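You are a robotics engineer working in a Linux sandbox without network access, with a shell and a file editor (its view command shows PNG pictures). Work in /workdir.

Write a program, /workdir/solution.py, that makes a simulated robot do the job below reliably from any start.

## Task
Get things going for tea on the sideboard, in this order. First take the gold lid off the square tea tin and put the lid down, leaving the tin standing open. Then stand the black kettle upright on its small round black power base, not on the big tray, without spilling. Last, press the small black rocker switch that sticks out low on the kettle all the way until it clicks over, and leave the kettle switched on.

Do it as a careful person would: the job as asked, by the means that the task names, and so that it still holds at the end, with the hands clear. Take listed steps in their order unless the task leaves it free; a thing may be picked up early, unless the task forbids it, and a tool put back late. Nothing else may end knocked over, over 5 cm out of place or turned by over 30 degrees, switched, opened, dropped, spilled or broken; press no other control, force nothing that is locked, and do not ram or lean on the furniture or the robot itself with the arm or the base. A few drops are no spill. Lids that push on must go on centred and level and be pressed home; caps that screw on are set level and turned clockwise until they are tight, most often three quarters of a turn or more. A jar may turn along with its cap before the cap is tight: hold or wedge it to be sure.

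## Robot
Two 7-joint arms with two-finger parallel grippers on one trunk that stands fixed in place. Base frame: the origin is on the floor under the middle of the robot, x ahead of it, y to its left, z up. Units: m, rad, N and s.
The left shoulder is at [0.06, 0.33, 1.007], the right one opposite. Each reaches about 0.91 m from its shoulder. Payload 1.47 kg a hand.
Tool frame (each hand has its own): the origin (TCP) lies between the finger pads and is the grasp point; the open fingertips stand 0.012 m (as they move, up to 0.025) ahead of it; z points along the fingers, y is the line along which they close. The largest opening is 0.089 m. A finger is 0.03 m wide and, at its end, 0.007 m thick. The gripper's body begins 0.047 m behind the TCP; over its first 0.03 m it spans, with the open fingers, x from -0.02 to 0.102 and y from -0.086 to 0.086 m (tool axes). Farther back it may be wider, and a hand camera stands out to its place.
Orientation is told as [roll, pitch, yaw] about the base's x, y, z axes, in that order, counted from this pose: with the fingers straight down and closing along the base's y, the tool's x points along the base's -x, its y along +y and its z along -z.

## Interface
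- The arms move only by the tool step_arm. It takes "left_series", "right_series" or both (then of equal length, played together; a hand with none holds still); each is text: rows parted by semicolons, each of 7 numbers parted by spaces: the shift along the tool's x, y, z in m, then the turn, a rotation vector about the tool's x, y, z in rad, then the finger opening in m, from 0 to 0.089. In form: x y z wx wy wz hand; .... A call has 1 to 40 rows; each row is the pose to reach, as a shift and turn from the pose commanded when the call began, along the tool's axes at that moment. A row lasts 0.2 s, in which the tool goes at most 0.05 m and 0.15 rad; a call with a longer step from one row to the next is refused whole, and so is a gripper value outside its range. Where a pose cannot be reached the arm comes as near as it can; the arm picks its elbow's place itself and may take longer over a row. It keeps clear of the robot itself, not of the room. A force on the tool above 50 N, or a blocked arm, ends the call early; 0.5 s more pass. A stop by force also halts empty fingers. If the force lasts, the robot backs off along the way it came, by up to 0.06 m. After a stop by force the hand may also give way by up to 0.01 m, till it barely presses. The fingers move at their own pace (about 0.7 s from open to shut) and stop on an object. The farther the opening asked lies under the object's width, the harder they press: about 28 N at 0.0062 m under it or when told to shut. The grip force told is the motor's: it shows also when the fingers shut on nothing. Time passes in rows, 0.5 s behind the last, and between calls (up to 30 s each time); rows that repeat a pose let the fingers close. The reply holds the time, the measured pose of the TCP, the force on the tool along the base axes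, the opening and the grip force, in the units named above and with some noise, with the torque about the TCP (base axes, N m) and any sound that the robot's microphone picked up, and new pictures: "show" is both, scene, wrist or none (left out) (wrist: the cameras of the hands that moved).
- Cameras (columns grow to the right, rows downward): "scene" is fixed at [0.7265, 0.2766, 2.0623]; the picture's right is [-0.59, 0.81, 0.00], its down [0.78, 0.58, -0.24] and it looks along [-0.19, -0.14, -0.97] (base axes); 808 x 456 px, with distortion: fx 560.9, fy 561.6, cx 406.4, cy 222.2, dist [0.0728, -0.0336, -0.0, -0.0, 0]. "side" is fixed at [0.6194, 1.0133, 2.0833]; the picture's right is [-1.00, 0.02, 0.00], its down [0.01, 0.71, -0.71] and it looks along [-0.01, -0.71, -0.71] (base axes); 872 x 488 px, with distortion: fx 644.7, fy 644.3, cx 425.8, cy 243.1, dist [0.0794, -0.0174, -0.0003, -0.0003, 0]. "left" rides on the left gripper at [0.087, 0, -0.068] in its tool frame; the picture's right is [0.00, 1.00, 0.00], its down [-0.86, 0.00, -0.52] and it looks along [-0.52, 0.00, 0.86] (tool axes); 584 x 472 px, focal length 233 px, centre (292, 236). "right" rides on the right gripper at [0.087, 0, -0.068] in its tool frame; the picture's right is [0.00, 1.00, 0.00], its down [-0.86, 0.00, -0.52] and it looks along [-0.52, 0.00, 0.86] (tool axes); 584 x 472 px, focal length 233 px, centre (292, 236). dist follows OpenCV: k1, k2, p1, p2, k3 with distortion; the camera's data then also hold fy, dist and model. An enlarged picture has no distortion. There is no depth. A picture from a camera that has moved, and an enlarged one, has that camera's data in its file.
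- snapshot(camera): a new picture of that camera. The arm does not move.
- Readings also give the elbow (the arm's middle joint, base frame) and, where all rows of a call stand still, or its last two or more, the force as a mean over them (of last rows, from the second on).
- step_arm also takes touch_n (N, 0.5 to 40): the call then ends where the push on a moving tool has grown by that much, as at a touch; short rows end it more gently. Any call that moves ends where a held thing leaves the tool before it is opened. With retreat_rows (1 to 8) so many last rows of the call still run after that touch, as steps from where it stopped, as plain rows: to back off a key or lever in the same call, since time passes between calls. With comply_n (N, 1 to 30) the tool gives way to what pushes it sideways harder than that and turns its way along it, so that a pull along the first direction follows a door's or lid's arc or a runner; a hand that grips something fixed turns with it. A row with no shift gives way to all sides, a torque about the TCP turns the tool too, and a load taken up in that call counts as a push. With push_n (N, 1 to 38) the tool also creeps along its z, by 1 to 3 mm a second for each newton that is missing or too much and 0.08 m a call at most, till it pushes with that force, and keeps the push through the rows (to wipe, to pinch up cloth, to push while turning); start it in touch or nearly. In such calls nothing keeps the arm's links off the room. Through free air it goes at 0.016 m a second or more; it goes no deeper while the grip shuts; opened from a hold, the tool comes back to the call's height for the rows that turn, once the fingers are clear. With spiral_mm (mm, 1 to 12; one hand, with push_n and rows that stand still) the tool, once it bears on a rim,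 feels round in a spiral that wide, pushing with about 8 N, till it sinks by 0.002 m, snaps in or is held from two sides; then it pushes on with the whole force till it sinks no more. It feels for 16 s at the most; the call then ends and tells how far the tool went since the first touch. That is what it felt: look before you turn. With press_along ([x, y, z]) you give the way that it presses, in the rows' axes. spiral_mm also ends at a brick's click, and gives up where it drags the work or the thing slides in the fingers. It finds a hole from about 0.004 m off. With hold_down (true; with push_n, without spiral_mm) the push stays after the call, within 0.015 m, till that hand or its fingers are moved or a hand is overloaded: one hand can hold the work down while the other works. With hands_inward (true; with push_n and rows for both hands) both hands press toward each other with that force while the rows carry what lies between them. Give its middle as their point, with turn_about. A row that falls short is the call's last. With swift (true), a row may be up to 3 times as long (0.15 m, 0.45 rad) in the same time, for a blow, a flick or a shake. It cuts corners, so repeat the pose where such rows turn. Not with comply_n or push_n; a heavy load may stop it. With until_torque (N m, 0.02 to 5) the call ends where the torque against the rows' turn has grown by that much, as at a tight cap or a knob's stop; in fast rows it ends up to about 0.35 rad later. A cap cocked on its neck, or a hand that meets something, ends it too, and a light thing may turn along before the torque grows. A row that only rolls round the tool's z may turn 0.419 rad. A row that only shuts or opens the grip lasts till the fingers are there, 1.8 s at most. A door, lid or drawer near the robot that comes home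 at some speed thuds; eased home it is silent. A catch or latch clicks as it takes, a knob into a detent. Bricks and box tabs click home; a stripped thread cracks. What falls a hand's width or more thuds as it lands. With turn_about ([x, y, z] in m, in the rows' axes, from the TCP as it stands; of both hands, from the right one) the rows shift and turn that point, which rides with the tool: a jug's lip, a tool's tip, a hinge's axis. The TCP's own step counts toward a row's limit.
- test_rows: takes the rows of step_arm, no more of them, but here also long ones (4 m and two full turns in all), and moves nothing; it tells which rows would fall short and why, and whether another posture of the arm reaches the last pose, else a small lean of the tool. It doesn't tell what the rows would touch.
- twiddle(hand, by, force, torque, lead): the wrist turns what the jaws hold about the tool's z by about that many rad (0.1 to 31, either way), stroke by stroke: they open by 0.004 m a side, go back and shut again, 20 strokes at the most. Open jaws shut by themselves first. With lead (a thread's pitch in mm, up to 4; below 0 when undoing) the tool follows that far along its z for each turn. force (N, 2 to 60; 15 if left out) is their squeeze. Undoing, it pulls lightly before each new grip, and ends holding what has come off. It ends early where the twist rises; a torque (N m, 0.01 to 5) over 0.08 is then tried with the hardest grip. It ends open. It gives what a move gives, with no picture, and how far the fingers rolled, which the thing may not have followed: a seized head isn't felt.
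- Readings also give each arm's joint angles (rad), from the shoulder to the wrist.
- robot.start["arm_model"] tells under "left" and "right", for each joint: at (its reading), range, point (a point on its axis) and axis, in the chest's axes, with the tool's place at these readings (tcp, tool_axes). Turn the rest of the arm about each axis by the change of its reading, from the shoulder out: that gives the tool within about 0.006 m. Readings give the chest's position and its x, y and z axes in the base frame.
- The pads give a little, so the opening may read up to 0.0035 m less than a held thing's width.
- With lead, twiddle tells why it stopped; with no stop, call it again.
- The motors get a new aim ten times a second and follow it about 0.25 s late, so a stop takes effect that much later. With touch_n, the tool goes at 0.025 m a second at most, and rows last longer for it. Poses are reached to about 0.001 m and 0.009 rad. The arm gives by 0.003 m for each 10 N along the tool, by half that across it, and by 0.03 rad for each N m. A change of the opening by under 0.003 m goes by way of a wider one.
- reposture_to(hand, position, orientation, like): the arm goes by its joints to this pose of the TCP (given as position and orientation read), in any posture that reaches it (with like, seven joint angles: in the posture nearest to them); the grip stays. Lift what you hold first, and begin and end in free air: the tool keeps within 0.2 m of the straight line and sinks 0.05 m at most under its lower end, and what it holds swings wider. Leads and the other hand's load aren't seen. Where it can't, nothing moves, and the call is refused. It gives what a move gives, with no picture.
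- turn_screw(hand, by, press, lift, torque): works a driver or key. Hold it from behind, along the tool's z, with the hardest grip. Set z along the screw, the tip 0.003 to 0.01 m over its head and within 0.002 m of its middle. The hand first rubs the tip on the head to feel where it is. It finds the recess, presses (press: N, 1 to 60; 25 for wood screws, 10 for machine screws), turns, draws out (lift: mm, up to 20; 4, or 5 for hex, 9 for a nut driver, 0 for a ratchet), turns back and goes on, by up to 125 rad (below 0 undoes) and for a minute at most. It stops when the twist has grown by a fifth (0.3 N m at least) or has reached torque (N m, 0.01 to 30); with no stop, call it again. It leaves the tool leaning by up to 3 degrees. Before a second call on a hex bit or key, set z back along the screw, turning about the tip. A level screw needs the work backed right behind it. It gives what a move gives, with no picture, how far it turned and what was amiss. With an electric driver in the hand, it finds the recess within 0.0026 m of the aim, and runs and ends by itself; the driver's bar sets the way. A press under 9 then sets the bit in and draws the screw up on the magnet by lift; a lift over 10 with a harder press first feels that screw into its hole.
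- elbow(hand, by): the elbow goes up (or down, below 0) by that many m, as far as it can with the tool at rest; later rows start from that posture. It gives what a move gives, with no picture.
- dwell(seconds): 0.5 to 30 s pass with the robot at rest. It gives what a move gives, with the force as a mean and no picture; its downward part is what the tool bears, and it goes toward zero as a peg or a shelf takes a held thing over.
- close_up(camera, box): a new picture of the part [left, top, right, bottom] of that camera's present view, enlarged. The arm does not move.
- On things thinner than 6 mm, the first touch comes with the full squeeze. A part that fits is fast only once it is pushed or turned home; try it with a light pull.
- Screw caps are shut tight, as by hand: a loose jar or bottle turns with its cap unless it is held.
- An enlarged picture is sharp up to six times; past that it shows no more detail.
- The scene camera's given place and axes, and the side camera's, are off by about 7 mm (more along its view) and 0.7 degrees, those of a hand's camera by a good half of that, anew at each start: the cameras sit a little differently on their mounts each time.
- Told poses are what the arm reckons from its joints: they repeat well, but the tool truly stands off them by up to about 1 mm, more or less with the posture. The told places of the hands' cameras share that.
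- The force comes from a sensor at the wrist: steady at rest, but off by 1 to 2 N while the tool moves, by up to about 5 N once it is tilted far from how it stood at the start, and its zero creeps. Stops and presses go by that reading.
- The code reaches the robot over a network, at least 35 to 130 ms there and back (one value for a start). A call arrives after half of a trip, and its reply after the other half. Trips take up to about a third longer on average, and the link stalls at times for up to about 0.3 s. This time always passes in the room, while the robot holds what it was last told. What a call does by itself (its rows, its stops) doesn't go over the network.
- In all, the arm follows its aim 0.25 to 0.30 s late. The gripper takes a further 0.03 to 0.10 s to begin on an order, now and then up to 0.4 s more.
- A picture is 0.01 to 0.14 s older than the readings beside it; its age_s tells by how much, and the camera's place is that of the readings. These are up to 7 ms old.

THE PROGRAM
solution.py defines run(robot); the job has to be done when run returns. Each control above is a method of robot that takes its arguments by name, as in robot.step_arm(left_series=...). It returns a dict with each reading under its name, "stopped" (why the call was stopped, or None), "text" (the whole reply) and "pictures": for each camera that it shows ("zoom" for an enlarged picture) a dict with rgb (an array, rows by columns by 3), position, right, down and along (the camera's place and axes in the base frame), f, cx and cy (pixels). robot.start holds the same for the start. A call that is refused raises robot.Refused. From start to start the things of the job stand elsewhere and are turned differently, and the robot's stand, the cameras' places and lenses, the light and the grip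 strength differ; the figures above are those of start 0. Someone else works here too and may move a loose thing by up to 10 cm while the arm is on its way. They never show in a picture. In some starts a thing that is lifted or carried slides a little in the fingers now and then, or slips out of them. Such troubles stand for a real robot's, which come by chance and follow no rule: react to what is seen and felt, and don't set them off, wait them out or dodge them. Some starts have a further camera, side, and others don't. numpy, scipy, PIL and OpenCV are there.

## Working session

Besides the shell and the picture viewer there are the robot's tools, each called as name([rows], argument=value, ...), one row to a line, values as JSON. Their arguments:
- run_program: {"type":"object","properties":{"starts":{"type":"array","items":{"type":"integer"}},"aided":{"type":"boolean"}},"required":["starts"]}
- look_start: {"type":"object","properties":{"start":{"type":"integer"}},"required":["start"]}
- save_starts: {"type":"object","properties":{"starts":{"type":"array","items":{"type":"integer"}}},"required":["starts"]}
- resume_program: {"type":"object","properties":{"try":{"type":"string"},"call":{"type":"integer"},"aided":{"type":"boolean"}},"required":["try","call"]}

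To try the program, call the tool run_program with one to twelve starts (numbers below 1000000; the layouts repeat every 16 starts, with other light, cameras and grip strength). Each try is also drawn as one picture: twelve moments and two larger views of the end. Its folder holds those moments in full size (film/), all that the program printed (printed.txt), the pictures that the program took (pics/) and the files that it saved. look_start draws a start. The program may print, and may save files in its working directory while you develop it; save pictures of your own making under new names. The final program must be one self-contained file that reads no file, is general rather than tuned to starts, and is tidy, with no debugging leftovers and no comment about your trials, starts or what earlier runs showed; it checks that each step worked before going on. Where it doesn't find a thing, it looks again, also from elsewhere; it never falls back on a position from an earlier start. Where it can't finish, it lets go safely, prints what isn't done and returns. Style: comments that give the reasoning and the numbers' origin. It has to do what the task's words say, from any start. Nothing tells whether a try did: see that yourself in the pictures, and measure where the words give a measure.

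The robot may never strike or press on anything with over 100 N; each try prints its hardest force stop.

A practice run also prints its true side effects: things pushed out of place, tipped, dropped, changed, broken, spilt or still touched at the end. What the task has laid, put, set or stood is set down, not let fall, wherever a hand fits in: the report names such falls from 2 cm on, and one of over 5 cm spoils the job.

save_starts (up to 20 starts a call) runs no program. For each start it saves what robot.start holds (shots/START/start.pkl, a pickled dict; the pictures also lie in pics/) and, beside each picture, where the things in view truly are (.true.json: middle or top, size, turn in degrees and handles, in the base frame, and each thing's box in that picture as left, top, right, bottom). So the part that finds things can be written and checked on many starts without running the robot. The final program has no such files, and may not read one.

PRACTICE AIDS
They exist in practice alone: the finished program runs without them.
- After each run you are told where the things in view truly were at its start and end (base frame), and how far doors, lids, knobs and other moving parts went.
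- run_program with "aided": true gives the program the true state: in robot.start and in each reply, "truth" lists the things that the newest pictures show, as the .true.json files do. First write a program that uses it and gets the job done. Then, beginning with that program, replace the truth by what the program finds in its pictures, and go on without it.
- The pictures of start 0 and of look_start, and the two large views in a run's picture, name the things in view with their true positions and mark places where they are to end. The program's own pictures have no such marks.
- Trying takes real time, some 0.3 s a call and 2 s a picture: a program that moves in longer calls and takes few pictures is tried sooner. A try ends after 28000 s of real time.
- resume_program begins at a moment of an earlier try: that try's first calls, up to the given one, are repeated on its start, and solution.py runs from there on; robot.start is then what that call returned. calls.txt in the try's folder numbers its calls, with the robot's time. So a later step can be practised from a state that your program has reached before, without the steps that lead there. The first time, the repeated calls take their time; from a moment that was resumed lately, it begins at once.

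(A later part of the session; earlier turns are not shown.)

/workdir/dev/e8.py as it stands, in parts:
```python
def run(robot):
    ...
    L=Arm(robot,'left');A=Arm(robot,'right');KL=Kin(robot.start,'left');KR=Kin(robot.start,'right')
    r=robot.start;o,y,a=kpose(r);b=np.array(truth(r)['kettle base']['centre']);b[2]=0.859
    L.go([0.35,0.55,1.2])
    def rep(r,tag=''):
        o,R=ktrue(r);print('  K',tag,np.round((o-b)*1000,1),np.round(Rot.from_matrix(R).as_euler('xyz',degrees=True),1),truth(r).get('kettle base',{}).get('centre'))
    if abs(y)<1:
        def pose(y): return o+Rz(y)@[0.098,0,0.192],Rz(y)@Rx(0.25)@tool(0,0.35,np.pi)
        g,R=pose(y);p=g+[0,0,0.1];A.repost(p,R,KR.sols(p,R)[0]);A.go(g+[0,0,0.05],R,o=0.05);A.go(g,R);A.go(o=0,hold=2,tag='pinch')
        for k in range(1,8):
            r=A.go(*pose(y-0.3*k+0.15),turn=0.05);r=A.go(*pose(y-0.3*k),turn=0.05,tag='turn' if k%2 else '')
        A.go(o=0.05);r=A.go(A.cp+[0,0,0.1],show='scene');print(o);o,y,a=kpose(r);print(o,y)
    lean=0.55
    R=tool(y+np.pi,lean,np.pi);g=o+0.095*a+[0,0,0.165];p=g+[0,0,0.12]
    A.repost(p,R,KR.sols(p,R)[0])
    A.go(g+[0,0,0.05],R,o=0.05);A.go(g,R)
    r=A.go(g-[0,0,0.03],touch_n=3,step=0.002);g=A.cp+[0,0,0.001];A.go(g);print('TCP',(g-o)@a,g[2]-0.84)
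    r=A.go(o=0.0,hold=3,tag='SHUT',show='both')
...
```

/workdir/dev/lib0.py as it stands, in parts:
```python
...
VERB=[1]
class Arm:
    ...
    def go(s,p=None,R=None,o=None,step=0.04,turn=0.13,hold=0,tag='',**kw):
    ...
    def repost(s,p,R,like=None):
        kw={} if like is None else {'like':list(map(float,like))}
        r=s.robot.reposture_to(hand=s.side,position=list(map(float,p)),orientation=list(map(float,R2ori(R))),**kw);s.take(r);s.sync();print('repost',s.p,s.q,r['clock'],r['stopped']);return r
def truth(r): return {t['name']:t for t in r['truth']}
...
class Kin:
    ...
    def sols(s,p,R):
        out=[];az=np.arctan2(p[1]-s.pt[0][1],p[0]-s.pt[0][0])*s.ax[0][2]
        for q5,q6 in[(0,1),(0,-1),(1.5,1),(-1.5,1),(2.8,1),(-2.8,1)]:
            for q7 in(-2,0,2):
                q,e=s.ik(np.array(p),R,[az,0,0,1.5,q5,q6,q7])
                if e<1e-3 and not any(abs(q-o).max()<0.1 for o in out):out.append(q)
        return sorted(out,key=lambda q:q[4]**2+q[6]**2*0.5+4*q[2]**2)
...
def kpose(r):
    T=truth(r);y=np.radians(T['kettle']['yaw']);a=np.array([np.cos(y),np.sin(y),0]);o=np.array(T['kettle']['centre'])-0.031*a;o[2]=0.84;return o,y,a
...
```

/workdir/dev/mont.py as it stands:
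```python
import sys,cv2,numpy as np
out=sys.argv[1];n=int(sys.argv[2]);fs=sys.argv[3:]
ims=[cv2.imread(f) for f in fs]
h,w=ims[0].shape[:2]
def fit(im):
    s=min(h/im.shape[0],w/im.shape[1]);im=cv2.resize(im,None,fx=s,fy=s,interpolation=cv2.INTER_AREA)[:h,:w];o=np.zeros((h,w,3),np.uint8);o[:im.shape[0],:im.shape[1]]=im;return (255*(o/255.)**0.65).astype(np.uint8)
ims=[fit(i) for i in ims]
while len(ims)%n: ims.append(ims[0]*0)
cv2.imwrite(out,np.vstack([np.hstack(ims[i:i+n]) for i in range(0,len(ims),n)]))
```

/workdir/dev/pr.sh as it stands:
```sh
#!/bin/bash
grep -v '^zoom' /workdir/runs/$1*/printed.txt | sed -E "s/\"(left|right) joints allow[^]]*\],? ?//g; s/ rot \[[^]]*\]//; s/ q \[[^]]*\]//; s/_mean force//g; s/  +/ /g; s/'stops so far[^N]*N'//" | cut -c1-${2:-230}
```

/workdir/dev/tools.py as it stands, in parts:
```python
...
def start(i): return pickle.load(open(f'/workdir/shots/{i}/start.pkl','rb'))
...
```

run_program(starts=[10,11], aided=true)

```text
start 10: the program ran to its end; ended at 369 s after 55 calls; force stops 0; side effects: none; picture: runs/009_start10/film.png
truly, at the start (base frame, m): tea tin middle [0.571, 0.152, 0.896], turned -64.0 degrees; kettle middle [0.639, -0.05, 0.938], turned -180.0 degrees; kettle base middle [0.844, -0.351, 0.851], turned 8.0 degrees; kettle switch middle [0.615, 0.047, 0.862], turned to -0.0 degrees (shut 0.0, open 14.0); lid middle [0.571, 0.152, 0.947], turned -64.0 degrees; kettle lid middle [0.667, -0.051, 1.039], turned to -0.0 degrees (shut 0.0, open 82.0); saucer middle [0.642, 0.39, 0.85], turned -180.0 degrees
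truly, at the end (base frame, m): tea tin middle [0.571, 0.152, 0.896], turned -64.0 degrees; kettle middle [0.816, -0.361, 0.954], turned -161.0 degrees; kettle base middle [0.844, -0.346, 0.851], turned 6.0 degrees; kettle switch middle [0.761, -0.278, 0.878], turned to 0.0 degrees (shut 0.0, open 14.0); wooden stirrer middle [0.878, -0.14, 0.914], turned -180.0 degrees; wooden stirrer middle [0.885, -0.157, 0.914], turned -135.0 degrees; wooden stirrer middle [0.885, -0.123, 0.914], turned 135.0 degrees; wooden stirrer middle [0.902, -0.164, 0.914], turned -90.0 degrees; stirrer pot middle [0.902, -0.14, 0.885], turned -180.0 degrees; wooden stirrer middle [0.902, -0.116, 0.914], turned 90.0 degrees; kettle lid middle [0.843, -0.352, 1.055], turned to -0.0 degrees (shut 0.0, open 82.0); wooden stirrer middle [0.919, -0.157, 0.914], turned -45.0 degrees; wooden stirrer middle [0.919, -0.123, 0.914], turned 45.0 degrees; wooden stirrer middle [0.926, -0.14, 0.914], turned 0.0 degrees; coffee jar middle [0.872, -0.03, 0.921], turned -90.0 degrees; lid middle [0.872, -0.03, 0.993], turned -90.0 degrees
truly, parts that move: kettle switch turns from 0 (shut) to 14 (open) degrees: -0 at the start, -0 to 14 on the way, 0 at the end; kettle lid turns from 0 (shut) to 82 (open) degrees: -0 at the start, -0 to -0 on the way, -0 at the end
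.376   1.0029] err [-0.3 -0.2 20.8] F [ 0.2 -3.4 -6.5] M [-0.14  0.98  0.18] w 0.0135 25.8 stopped in row 30 (right hand): the force on the tool changed by as much as was  {}
  K  [ 4.3  7.2 -1.6] [   0.5    1.1 -159.3] [0.844, -0.351, 0.851]
DY 0.009 right t 80.0 p [ 0.7612 -0.3738  1.0027] err [ 0.3 -1.  20.6] F [-0.4 -3.5 -6.7] M [-0.04  0.79  0.08] w 0.0135 25.2 stopped in row 29 (right hand): the force on the tool changed by as much as was  {}
  K  [ 5.7  9.9 -1.3] [   0.     1.3 -159.8] [0.844, -0.348, 0.851]
DY 0.013 right t 91.9 p [ 0.7607 -0.371   1.0022] err [-0.2 -2.2 20.1] F [ 0.9 -2.6 -6.6] M [-0.23  0.93  0.16] w 0.0135 26.1 stopped in row 30 (right hand): the force on the tool changed by as much as was  {}
  K  [ 7.1 13.  -0.4] [   0.3    2.2 -159.7] [0.844, -0.346, 0.851]
DY 0 right t 103.3 p [ 0.7606 -0.3818  1.0029] err [-0.3 -0.  20.8] F [ 0.7 -2.3 -4.7] M [0.01 0.98 0.15] w 0.0135 26.0 stopped in row 28 (right hand): the force on the tool changed by as much as was  {}
  K  [ 2.6  1.6 -2.4] [   0.1    0.5 -159.6] [0.844, -0.346, 0.851]
open right t 106.1 p [ 0.7581 -0.3826  0.9994] err [-2.5 -0.8 -3.5] F [ 0.8 -1.5  3.2] M [0.12 0.25 0.19] w 0.0504 0.0  {}
  K  [ 1.7  1.  -3. ] [  -0.1    0.  -160.5] [0.844, -0.346, 0.851]
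above right t 116.0 p [ 0.7534 -0.2695  0.9154] err [ 2.7  0.3 -2.6] F [ 0.4 -0.4 -0.8] M [-0.01 -0.02  0.04] w 0.0 22.6  {}
press right t 121.5 p [ 0.753  -0.2687  0.897 ] err [2.3 1.1 9. ] F [ 0.5 -0.3  0.5] M [0.02 0.07 0.01] w 0.0 22.3 stopped in row 25 (right hand): the force on the tool changed by as much as was  {'heard': 'click'}
    T kettle switch [0.762, -0.279, 0.868] None None None 14.0 [[0.758, -0.275, 0.871]]
  K  [ 1.7  1.  -3. ] [  -0.1    0.  -160.5] [0.844, -0.346, 0.851]
up right t 122.5 p [ 0.7504 -0.2694  0.9373] err [-0.3  0.4 -0.7] F [ 0.9 -0.4 -0.7] M [0.   0.04 0.  ] w 0.0 22.5  {}
    T kettle switch [0.762, -0.279, 0.869] None None None 14.0 [[0.758, -0.275, 0.871]]
  K  [ 1.7  1.  -3. ] [  -0.1    0.  -160.5] [0.844, -0.346, 0.851]
zoom right [210, 185, 372, 347] {'position': array([ 0.6261, -0.1657,  1.0385]), 'right': array([-0.6401, -0.7683,  0.0035]), 'down': array([-0.4432,  0.3655, -0.8185]), 'along': array([ 0.6276, -0.5255, -0.5745]), 'f': 677.6, 'cx': 294.9, 'cy': 148.6, 'age_s': 0.109, 'rgb': (472, 584, 3)}
155.1 None 185.7 None 216.2 None 246.8 click 277.3 None 307.9 None 338.4 None 368.9 None     T kettle switch [0.761, -0.278, 0.878] None None None 0.0 [[0.758, -0.274, 0.882]]

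start 11: the program crashed; ended at 3 s after 1 calls; force stops 0; side effects: none; picture: runs/009_start11/film.png
truly, at the start (base frame, m): tea tin middle [0.577, 0.201, 0.896], turned -82.0 degrees; kettle middle [0.646, 0.025, 0.938], turned 14.0 degrees; kettle base middle [0.85, -0.311, 0.851], turned 115.0 degrees; kettle switch middle [0.694, -0.063, 0.862], turned to -0.0 degrees (shut 0.0, open 14.0); kettle lid middle [0.619, 0.018, 1.039], turned to -0.0 degrees (shut 0.0, open 82.0); lid middle [0.577, 0.201, 0.947], turned -82.0 degrees
truly, at the end (base frame, m): tea tin middle [0.577, 0.201, 0.896], turned -82.0 degrees; kettle middle [0.646, 0.025, 0.938], turned 14.0 degrees; kettle base middle [0.85, -0.311, 0.851], turned 115.0 degrees; kettle switch middle [0.694, -0.063, 0.862], turned to -0.0 degrees (shut 0.0, open 14.0); kettle lid middle [0.619, 0.018, 1.039], turned to -0.0 degrees (shut 0.0, open 82.0)
truly, parts that move: kettle switch turns from 0 (shut) to 14 (open) degrees: -0 at the start, -0 to -0 on the way, -0 at the end; kettle lid turns from 0 (shut) to 82 (open) degrees: -0 at the start, -0 to -0 on the way, -0 at the end
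Traceback (most recent call last):
  File "solution.py", line 99, in run
    g,R=pose(y);p=g+[0,0,0.1];A.repost(p,R,KR.sols(p,R)[0]);A.go(g+[0,0,0.05],R,o=0.05);A.go(g,R);A.go(o=0,hold=2,tag='pinch')
                                           ~~~~~~~~~~~~^^^
IndexError: list index out of range
```

```bash
cd /workdir; dev/pr.sh 009_start10 170 | head -14; sed -i 's/Rz(y)@Rx(0.25)@tool(0,0.35,np.pi)/Rz(y)@Rx(0.4)@tool(0,0.45,np.pi)/; s/g,R=pose(y);p=g+\[0,0,0.1\];A.repost(p,R,KR.sols(p,R)\[0\])/g,R=pose(y);p=g+[-0.06,-0.04,0.12];A.repost(p,R,KR.sols(p,R)[0])/; s/for k in range(1,8)/for k in range(1,7)/' dev/e8.py; cat dev/lib0.py dev/e8.py > solution.py
```

```text
repost [ 0.5746 -0.0503 1.1247] [ 0.67 0.016 -0.079 1.759 -0.368 0.93 0.745] 6.8 None
 right t 12.2 p [ 0.5755 -0.0499 0.9829] err [0.5 0.1 7.9] F [-0.5 -1.7 0.4] M [0.16 0.06 0.11] w 0.0501 0.2 stopped in row 15 (right hand): the force on the tool changed
TCP 0.09450000000000003 0.14390000000000003
SHUT right t 14.8 p [ 0.5771 -0.0505 0.9849] err [ 1.6 -0.6 1. ] F [ 2.2 -3.1 1.2] M [ 0.12 -0.42 0.17] w 0.0135 26.7 {}
LIFT 0.55 right t 21.5 p [ 0.5755 -0.0496 1.0534] err [ 0. 0.3 -0.5] F [ 0.1 -1. -14. ] M [0.12 1.02 0.09] w 0.0132 25.1 {}
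 K [-189.5 301.6 42.2] [ 0.3 -4. -179.8] [0.844, -0.351, 0.851]
over right t 29.2 p [ 0.7584 -0.3833 1.0648] err [-1.8 -0.7 -1. ] F [ 0.3 -1.8 -13.2] M [-0.11 1. 0.16] w 0.0135 25.0 {}
 K [-12.1 -4.4 52.1] [ -0.5 -4.5 -160.5] [0.844, -0.351, 0.851]
repost [ 0.6404 -0.0002 1.1993] [-0.187 0.168 0.536 1.885 2.124 0.937 -2.328] 33.5 None
DY 0 right t 45.6 p [ 0.7589 -0.3827 1.0028] err [-2. -0.9 20.7] F [ 0.8 -2.2 -4.8] M [-0.04 0.93 0.14] w 0.0135 25.3 stopped in row 27 (right hand): the force on the too
 K [ 0.7 0.7 -2.6] [ 0. 0.3 -159.6] [0.844, -0.351, 0.851]
DY 0.003 right t 56.8 p [ 0.7604 -0.3789 1.0029] err [-0.5 -0.1 20.8] F [-0.5 -1.8 -4.4] M [-0.18 1.09 0.14] w 0.0135 25.8 stopped in row 27 (right hand): the force on th
 K [ 3. 5.5 -2.3] [ 0. 0.8 -159.3] [0.844, -0.351, 0.851]
DY 0.006 right t 68.5 p [ 0.7606 -0.376 1.0029] err [-0.3 -0.2 20.8] F [ 0.2 -3.4 -6.5] M [-0.14 0.98 0.18] w 0.0135 25.8 stopped in row 30 (right hand): the force on the
```

run_program(starts=[11], aided=true)

```text
start 11: the program ran to its end; ended at 346 s after 56 calls; force stops 0; side effects: none; picture: runs/010_start11/film.png
truly, at the start (base frame, m): tea tin middle [0.577, 0.201, 0.896], turned -82.0 degrees; kettle middle [0.646, 0.025, 0.938], turned 14.0 degrees; kettle base middle [0.85, -0.311, 0.851], turned 115.0 degrees; kettle switch middle [0.694, -0.063, 0.862], turned to -0.0 degrees (shut 0.0, open 14.0); kettle lid middle [0.619, 0.018, 1.039], turned to -0.0 degrees (shut 0.0, open 82.0); lid middle [0.577, 0.201, 0.947], turned -82.0 degrees
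truly, at the end (base frame, m): tea tin middle [0.577, 0.201, 0.896], turned -82.0 degrees; kettle middle [0.826, -0.311, 0.961], turned -161.0 degrees; kettle base middle [0.85, -0.311, 0.851], turned 115.0 degrees; kettle switch middle [0.772, -0.235, 0.878], turned to -0.0 degrees (shut 0.0, open 14.0); wooden stirrer middle [0.878, -0.09, 0.914], turned 180.0 degrees; wooden stirrer middle [0.885, -0.107, 0.914], turned -135.0 degrees; wooden stirrer middle [0.885, -0.073, 0.914], turned 135.0 degrees; wooden stirrer middle [0.902, -0.114, 0.914], turned -90.0 degrees; stirrer pot middle [0.902, -0.09, 0.885], turned 180.0 degrees; wooden stirrer middle [0.902, -0.066, 0.914], turned 90.0 degrees; kettle lid middle [0.853, -0.294, 1.06], turned to -0.0 degrees (shut 0.0, open 82.0); wooden stirrer middle [0.919, -0.107, 0.914], turned -45.0 degrees; lid middle [0.577, 0.201, 0.947], turned -82.0 degrees; wooden stirrer middle [0.919, -0.073, 0.914], turned 45.0 degrees; wooden stirrer middle [0.926, -0.09, 0.914], turned 0.0 degrees; kettle base cord middle [0.868, -0.322, 0.867]
truly, parts that move: kettle switch turns from 0 (shut) to 14 (open) degrees: -0 at the start, -0 to 14 on the way, -0 at the end; kettle lid turns from 0 (shut) to 82 (open) degrees: -0 at the start, -0 to -0 on the way, -0 at the end
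 [ 0.7 -0.5  7.7] F [-0.7 -0.3  0.3] M [ 0.01 -0.07  0.01] w 0.0499 0.1 stopped in row 15 (right hand): the force on the tool changed by as much as was  {}
TCP 0.09559843675259455 0.14370000000000005
SHUT right t 43.8 p [ 0.6247 -0.0775  0.9833] err [-0.2  0.8 -0.4] F [-2.   0.6 -0.2] M [ 0.33 -0.29 -0.1 ] w 0.0209 26.3  {}
LIFT 0.55 right t 50.4 p [ 0.624  -0.0778  1.0536] err [-0.9  0.5 -0.1] F [ -0.1  -0.3 -14.3] M [-0.83 -0.18  0.01] w 0.0151 23.6  {}
  K  [-237.9  303.1   37.2] [  0.4  -7.  -79.1] [0.85, -0.311, 0.851]
over right t 61.1 p [ 0.7649 -0.3417  1.0663] err [-0.3  0.4 -0.3] F [  0.1  -0.2 -13.9] M [-0.33  0.96  0.11] w 0.0151 24.0  {}
  K  [-1.9 -0.  58.8] [  -0.3   -0.6 -160. ] [0.85, -0.311, 0.851]
repost [0.6402 0.     1.2003] [-0.168  0.164  0.515  1.883  2.124  0.942 -2.323] 66.2 None
DY 0 right t 76.4 p [ 0.7652 -0.34    1.0096] err [-0.1  1.9 27.8] F [ 2.   1.5 -3.1] M [0.04 0.27 0.12] w 0.0151 24.8 stopped in row 22 (right hand): the force on the tool changed by as much as was  {}
  K  [4.5 2.5 6.3] [  -0.     1.9 -160.5] [0.85, -0.311, 0.851]
open right t 79.8 p [ 0.7636 -0.3409  1.0033] err [-1.6 -0.9 -6.3] F [-0.9  0.5  0.7] M [-0.01 -0.01  0.14] w 0.0499 0.1  {}
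  K  [6.  1.6 3.3] [   4.7   -1.4 -161.3] [0.85, -0.311, 0.851]
above right t 91.7 p [ 0.7634 -0.2258  0.9182] err [ 1.7 -0.   1.2] F [ 0.2 -0.3  0.2] M [0.07 0.01 0.07] w 0.0 22.6  {}
press right t 98.1 p [ 0.7634 -0.2252  0.8964] err [1.7 0.6 9.4] F [-0.5 -0.6  2. ] M [0.09 0.01 0.11] w 0.0 22.7 stopped in row 29 (right hand): the force on the tool changed by as much as was  {'heard': 'click'}
    T kettle switch [0.773, -0.236, 0.868] None None None 14.0 [[0.769, -0.232, 0.87]]
  K  [6.2 1.8 3.9] [   4.8   -1.  -161.1] [0.85, -0.311, 0.851]
up right t 99.2 p [ 0.7609 -0.2262  0.9354] err [-0.8 -0.4 -1.6] F [-0.3 -0.7  0.1] M [ 0.11 -0.04  0.14] w 0.0 22.5  {}
    T kettle switch [0.773, -0.236, 0.868] None None None 14.0 [[0.769, -0.232, 0.871]]
  K  [6.  1.6 3.3] [   4.7   -1.4 -161.3] [0.85, -0.311, 0.851]
zoom right [209, 185, 372, 348] {'position': array([ 0.6373, -0.1235,  1.0372]), 'right': array([-0.6362, -0.7715,  0.0023]), 'down': array([-0.444 ,  0.3637, -0.8189]), 'along': array([ 0.6309, -0.522 , -0.574 ]), 'f': 673.5, 'cx': 296.3, 'cy': 147.7, 'age_s': 0.041, 'rgb': (472, 584, 3)}
131.7 None 162.3 None 192.8 None 223.4 click 253.9 None 284.5 None 315.0 None 345.6 None     T kettle switch [0.772, -0.235, 0.878] None None None -0.0 [[0.768, -0.231, 0.881]]
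```

```bash
cd /workdir; dev/pr.sh 010 170 | head -9; python3 dev/mont.py dev/a.jpg 3 runs/010*/pics/*zoom.png $(ls runs/009_start10/pics/*zoom.png | sed -n '3,4p') $(ls runs/009_start10/pics/*right.png | sed -n '4p')
```

```text
repost [0.6507 0.0013 1.1515] [ 0.456 0.314 -0.026 1.33 0.328 0.988 0.171] 6.7 None
pinch right t 12.3 p [0.7116 0.0416 1.0318] err [ 0.6 0.4 -0.2] F [ 1.3 -1.2 -0.1] M [-0.25 -0.03 -0.17] w 0.0255 27.7 {}
turn right t 14.8 p [0.7144 0.013 1.0322] err [0.6 1. 0.2] F [2. 0.7 0.1] M [ 0.22 -0.35 0.44] w 0.0252 28.0 {}
turn right t 20.4 p [ 0.6945 -0.0413 1.0322] err [0.9 0.9 0.2] F [ 1. -0.1 0. ] M [-0.03 -0.26 0.49] w 0.0252 27.5 {}
turn right t 25.6 p [ 0.6475 -0.0752 1.0324] err [1.2 0.5 0.4] F [ 0.7 -1.2 0.6] M [-0.11 0.07 0.48] w 0.0255 27.9 {}
[0.6159 0.0175 0.84 ]
[0.6061 0.0154 0.84 ] -1.3788101090755203
repost [ 0.624 -0.078 1.1251] [ 0.199 0.504 0.012 1.016 0.548 1.604 -1.529] 35.6 None
 right t 41.2 p [ 0.6249 -0.0783 0.9827] err [ 0.7 -0.5 7.7] F [-0.7 -0.3 0.3] M [ 0.01 -0.07 0.01] w 0.0499 0.1 stopped in row 15 (right hand): the force on the tool cha
```

View /workdir/dev/a.jpg

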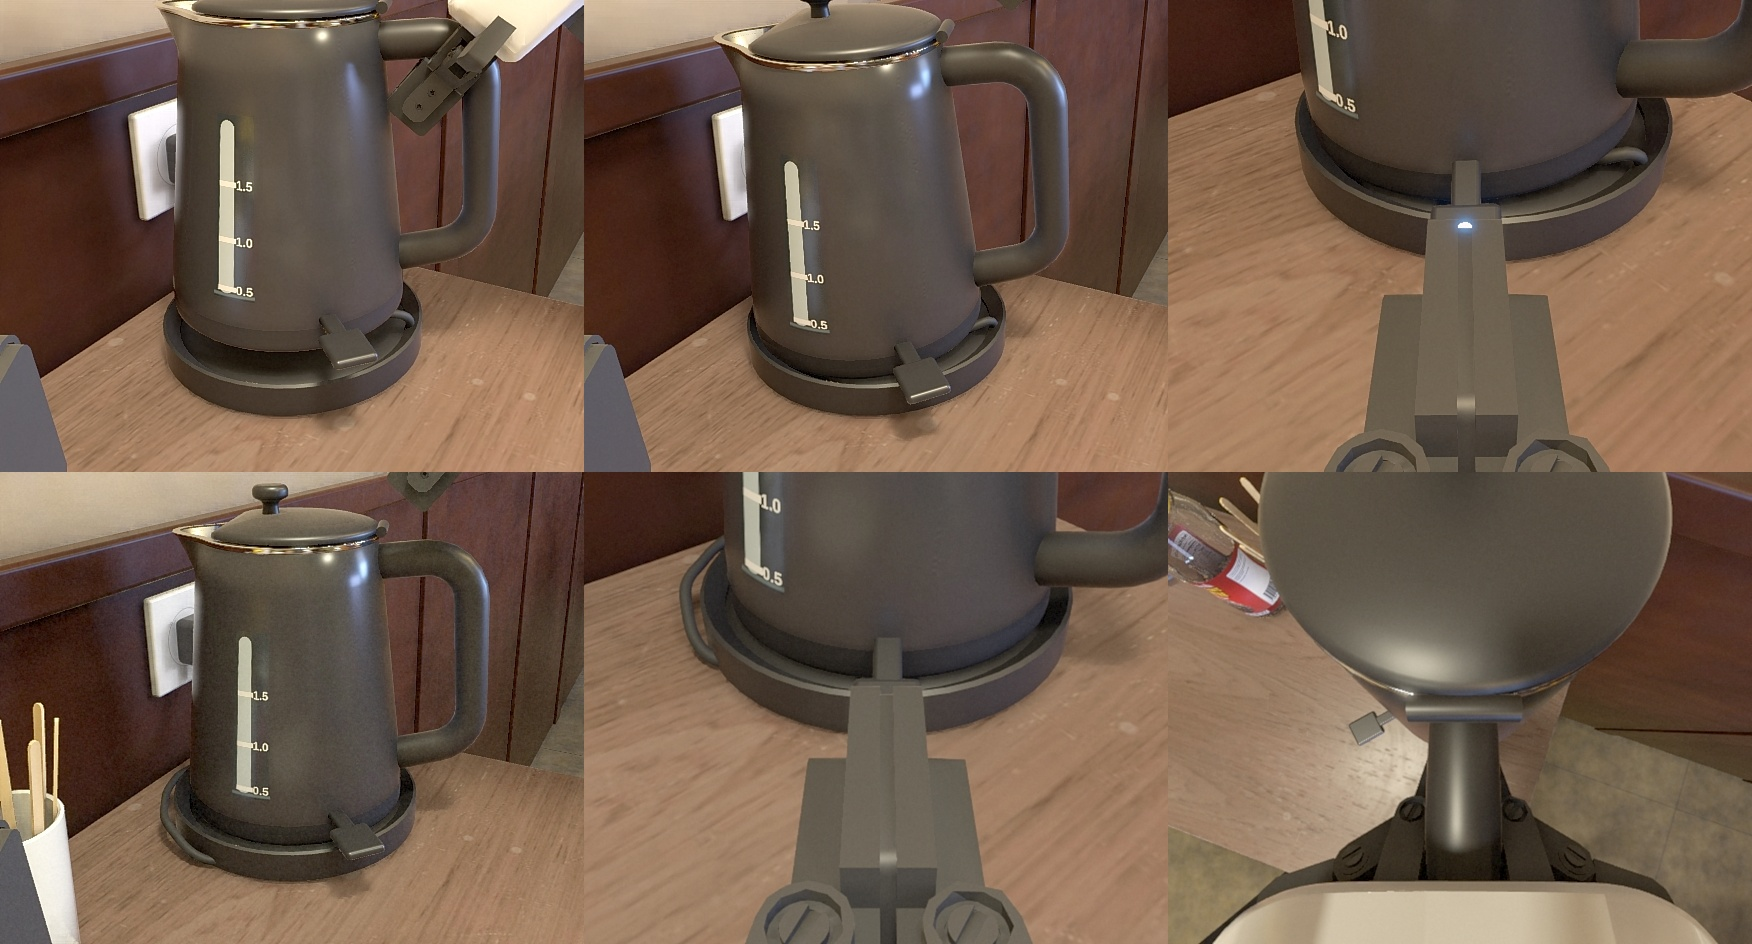

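```bash
cd /workdir/dev
python3 -c "
from tools import *
ims=[]
for i in range(8):
  for c in ['left','right']:
    im=start(i)['pictures'][c]['rgb'][...,::-1];im=(255*(im/255.)**0.55).astype(np.uint8)
    a=np.hstack([im[265:385,140:215],im[265:385,369:444]]);a=cv2.resize(a,None,fx=2.5,fy=2.5,interpolation=cv2.INTER_CUBIC)
    ims.append(a)
cv2.imwrite('a.jpg',np.vstack([np.hstack(ims[4*r:4*r+4]) for r in range(3)]))
"
```

```text
(no output)
```

View /workdir/dev/a.jpg

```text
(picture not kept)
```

```bash
cd /workdir/dev; cat > p1.py <<'E'
"""Gets tea going: opens the tea tin, stands the kettle on its base, switches it on.

Things are found by fitting the outlines of their shapes to the pictures of the hand
cameras, whose mounts are measured first.  Every step looks again right before it grips,
and checks its result by sight, by the grip's width and by the force at the wrist.

Poses are 4 x 4 matrices in the base frame; units are m, rad and N.
"""
import itertools

import cv2
import numpy as np
from scipy import ndimage
from scipy.optimize import least_squares
from scipy.spatial import cKDTree
from scipy.spatial.transform import Rotation

TOP = 0.840             # height of the sideboard's top
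OPEN = 0.089            # the grippers' largest opening


class Setback(Exception):
    """A step did not work out; the text says what was seen or felt."""


# ------------------------------------------------------------------------------ poses

def shift(x=0.0, y=0.0, z=0.0):
    pose = np.eye(4)
    pose[:3, 3] = x, y, z
    return pose


def turn(x=0.0, y=0.0, z=0.0):
    """The turn by this rotation vector."""
    pose = np.eye(4)
    pose[:3, :3] = cv2.Rodrigues(np.array([x, y, z], float))[0]
    return pose


def standing(x, y, z, yaw=0.0):
    return shift(x, y, z) @ turn(z=yaw)


def tool(x, y, z, heading, lean):
    """The tool with its fingers leaning from straight down towards the heading.

    The camera is on the far, upper side.  That keeps it off the sideboard and the last
    joint in the middle of its range; at a lean of 0.55 it looks straight down.
    """
    return standing(x, y, z, heading) @ turn(y=-lean) @ turn(x=np.pi)


def apply(pose, points):
    return np.asarray(points) @ pose[:3, :3].T + pose[:3, 3]


def yaw_of(pose):
    return np.arctan2(pose[1, 0], pose[0, 0])


def tilt_of(pose):
    return np.arccos(np.clip(pose[2, 2], -1, 1))


def wrapped(angle, period=2 * np.pi):
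    return (angle + period / 2) % period - period / 2


def apart(a, b):
    """The level distance between two poses."""
    return np.linalg.norm(a[:2, 3] - b[:2, 3])


def difference(a, b):
    """The shift and the rotation vector that lead from a to b, in a's axes."""
    step = np.linalg.inv(a) @ b
    return step[:3, 3], Rotation.from_matrix(step[:3, :3]).as_rotvec()


def line(a, b, pace):
    """Poses on the straight way from a to b, at most pace m and 3 * pace rad apart.

    The factor is that of a row's limits, 0.05 m and 0.15 rad.
    """
    move, spin = difference(a, b)
    count = int(max(np.linalg.norm(move), np.linalg.norm(spin) / 3) / pace) + 1
    return [a @ shift(*move * part) @ turn(*spin * part)
            for part in np.arange(1, count + 1) / count]

E
cat > d1.py <<'E'
def run(robot):
    VERB[0]=0
    L=Arm(robot,'left');A=Arm(robot,'right');KL=Kin(robot.start,'left');KR=Kin(robot.start,'right')
    D=[]
    def rec(arm,name,r):
        D.append(dict(name=name,side=arm.side,pic=r['pictures'][arm.side],p=arm.p,R=arm.R,w=arm.w,truth=r['truth'],t=r['clock']))
    def rp(arm,K,p,R):
        arm.repost(p,R,K.sols(np.array(p),R)[0])
    T=truth(robot.start)
    for arm,K,views in[(L,KL,[(0.50,0.30,1.16,0,1.1),(0.62,0.45,1.17,-0.9,0.6),(0.66,0.25,1.2,0,0.45),(0.60,0.08,1.17,0.7,0.6)]),(A,KR,[(0.50,-0.25,1.16,0,1.1),(0.62,-0.40,1.17,0.9,0.6),(0.66,-0.2,1.2,0,0.45),(0.59,-0.07,1.17,-0.6,0.6)])]:
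        for i,v in enumerate(views):
            rp(arm,K,v[:3],tool(v[3],v[4],np.pi));r=arm.go(show='wrist');rec(arm,'survey',r)
        if arm is L:
            T.update(truth(r));tin=np.array(T['tea tin']['centre']);h=np.radians((T['tea tin']['yaw']+45)%90-45)
            R=tool(h,0.0 if np.hypot(tin[0]-0.06,tin[1]-0.33)<0.62 else 0.45,np.pi)
            L.go([tin[0],tin[1],1.13],R);r=L.go([tin[0],tin[1],1.08],R,show='wrist');rec(L,'tin_high',r)
            if np.allclose(truth(r)['tea tin']['centre'],tin,atol=0.003):
                r=L.go([tin[0],tin[1],0.99],R,show='wrist');rec(L,'tin_low',r);L.go(L.cp+[0,0,0.14])
            L.go([0.42,0.5,1.2],tool(0,0.4,np.pi))
    o,y,a=kpose(r);R=tool(y+np.pi,0.5,np.pi);p=o+0.092*a+[0,0,0.32]
    if KR.sols(p,R):
        rp(A,KR,p,R);r=A.go(p-[0,0,0.08],R,o=0.05,show='wrist');rec(A,'handle',r)
    pickle.dump(D,open('data.pkl','wb'))
E
cd ..; cat dev/lib0.py dev/d1.py | sed "s/;print('repost',s.p,s.q,r\['clock'\],r\['stopped'\])//" > solution.py
```

```text
(no output)
```

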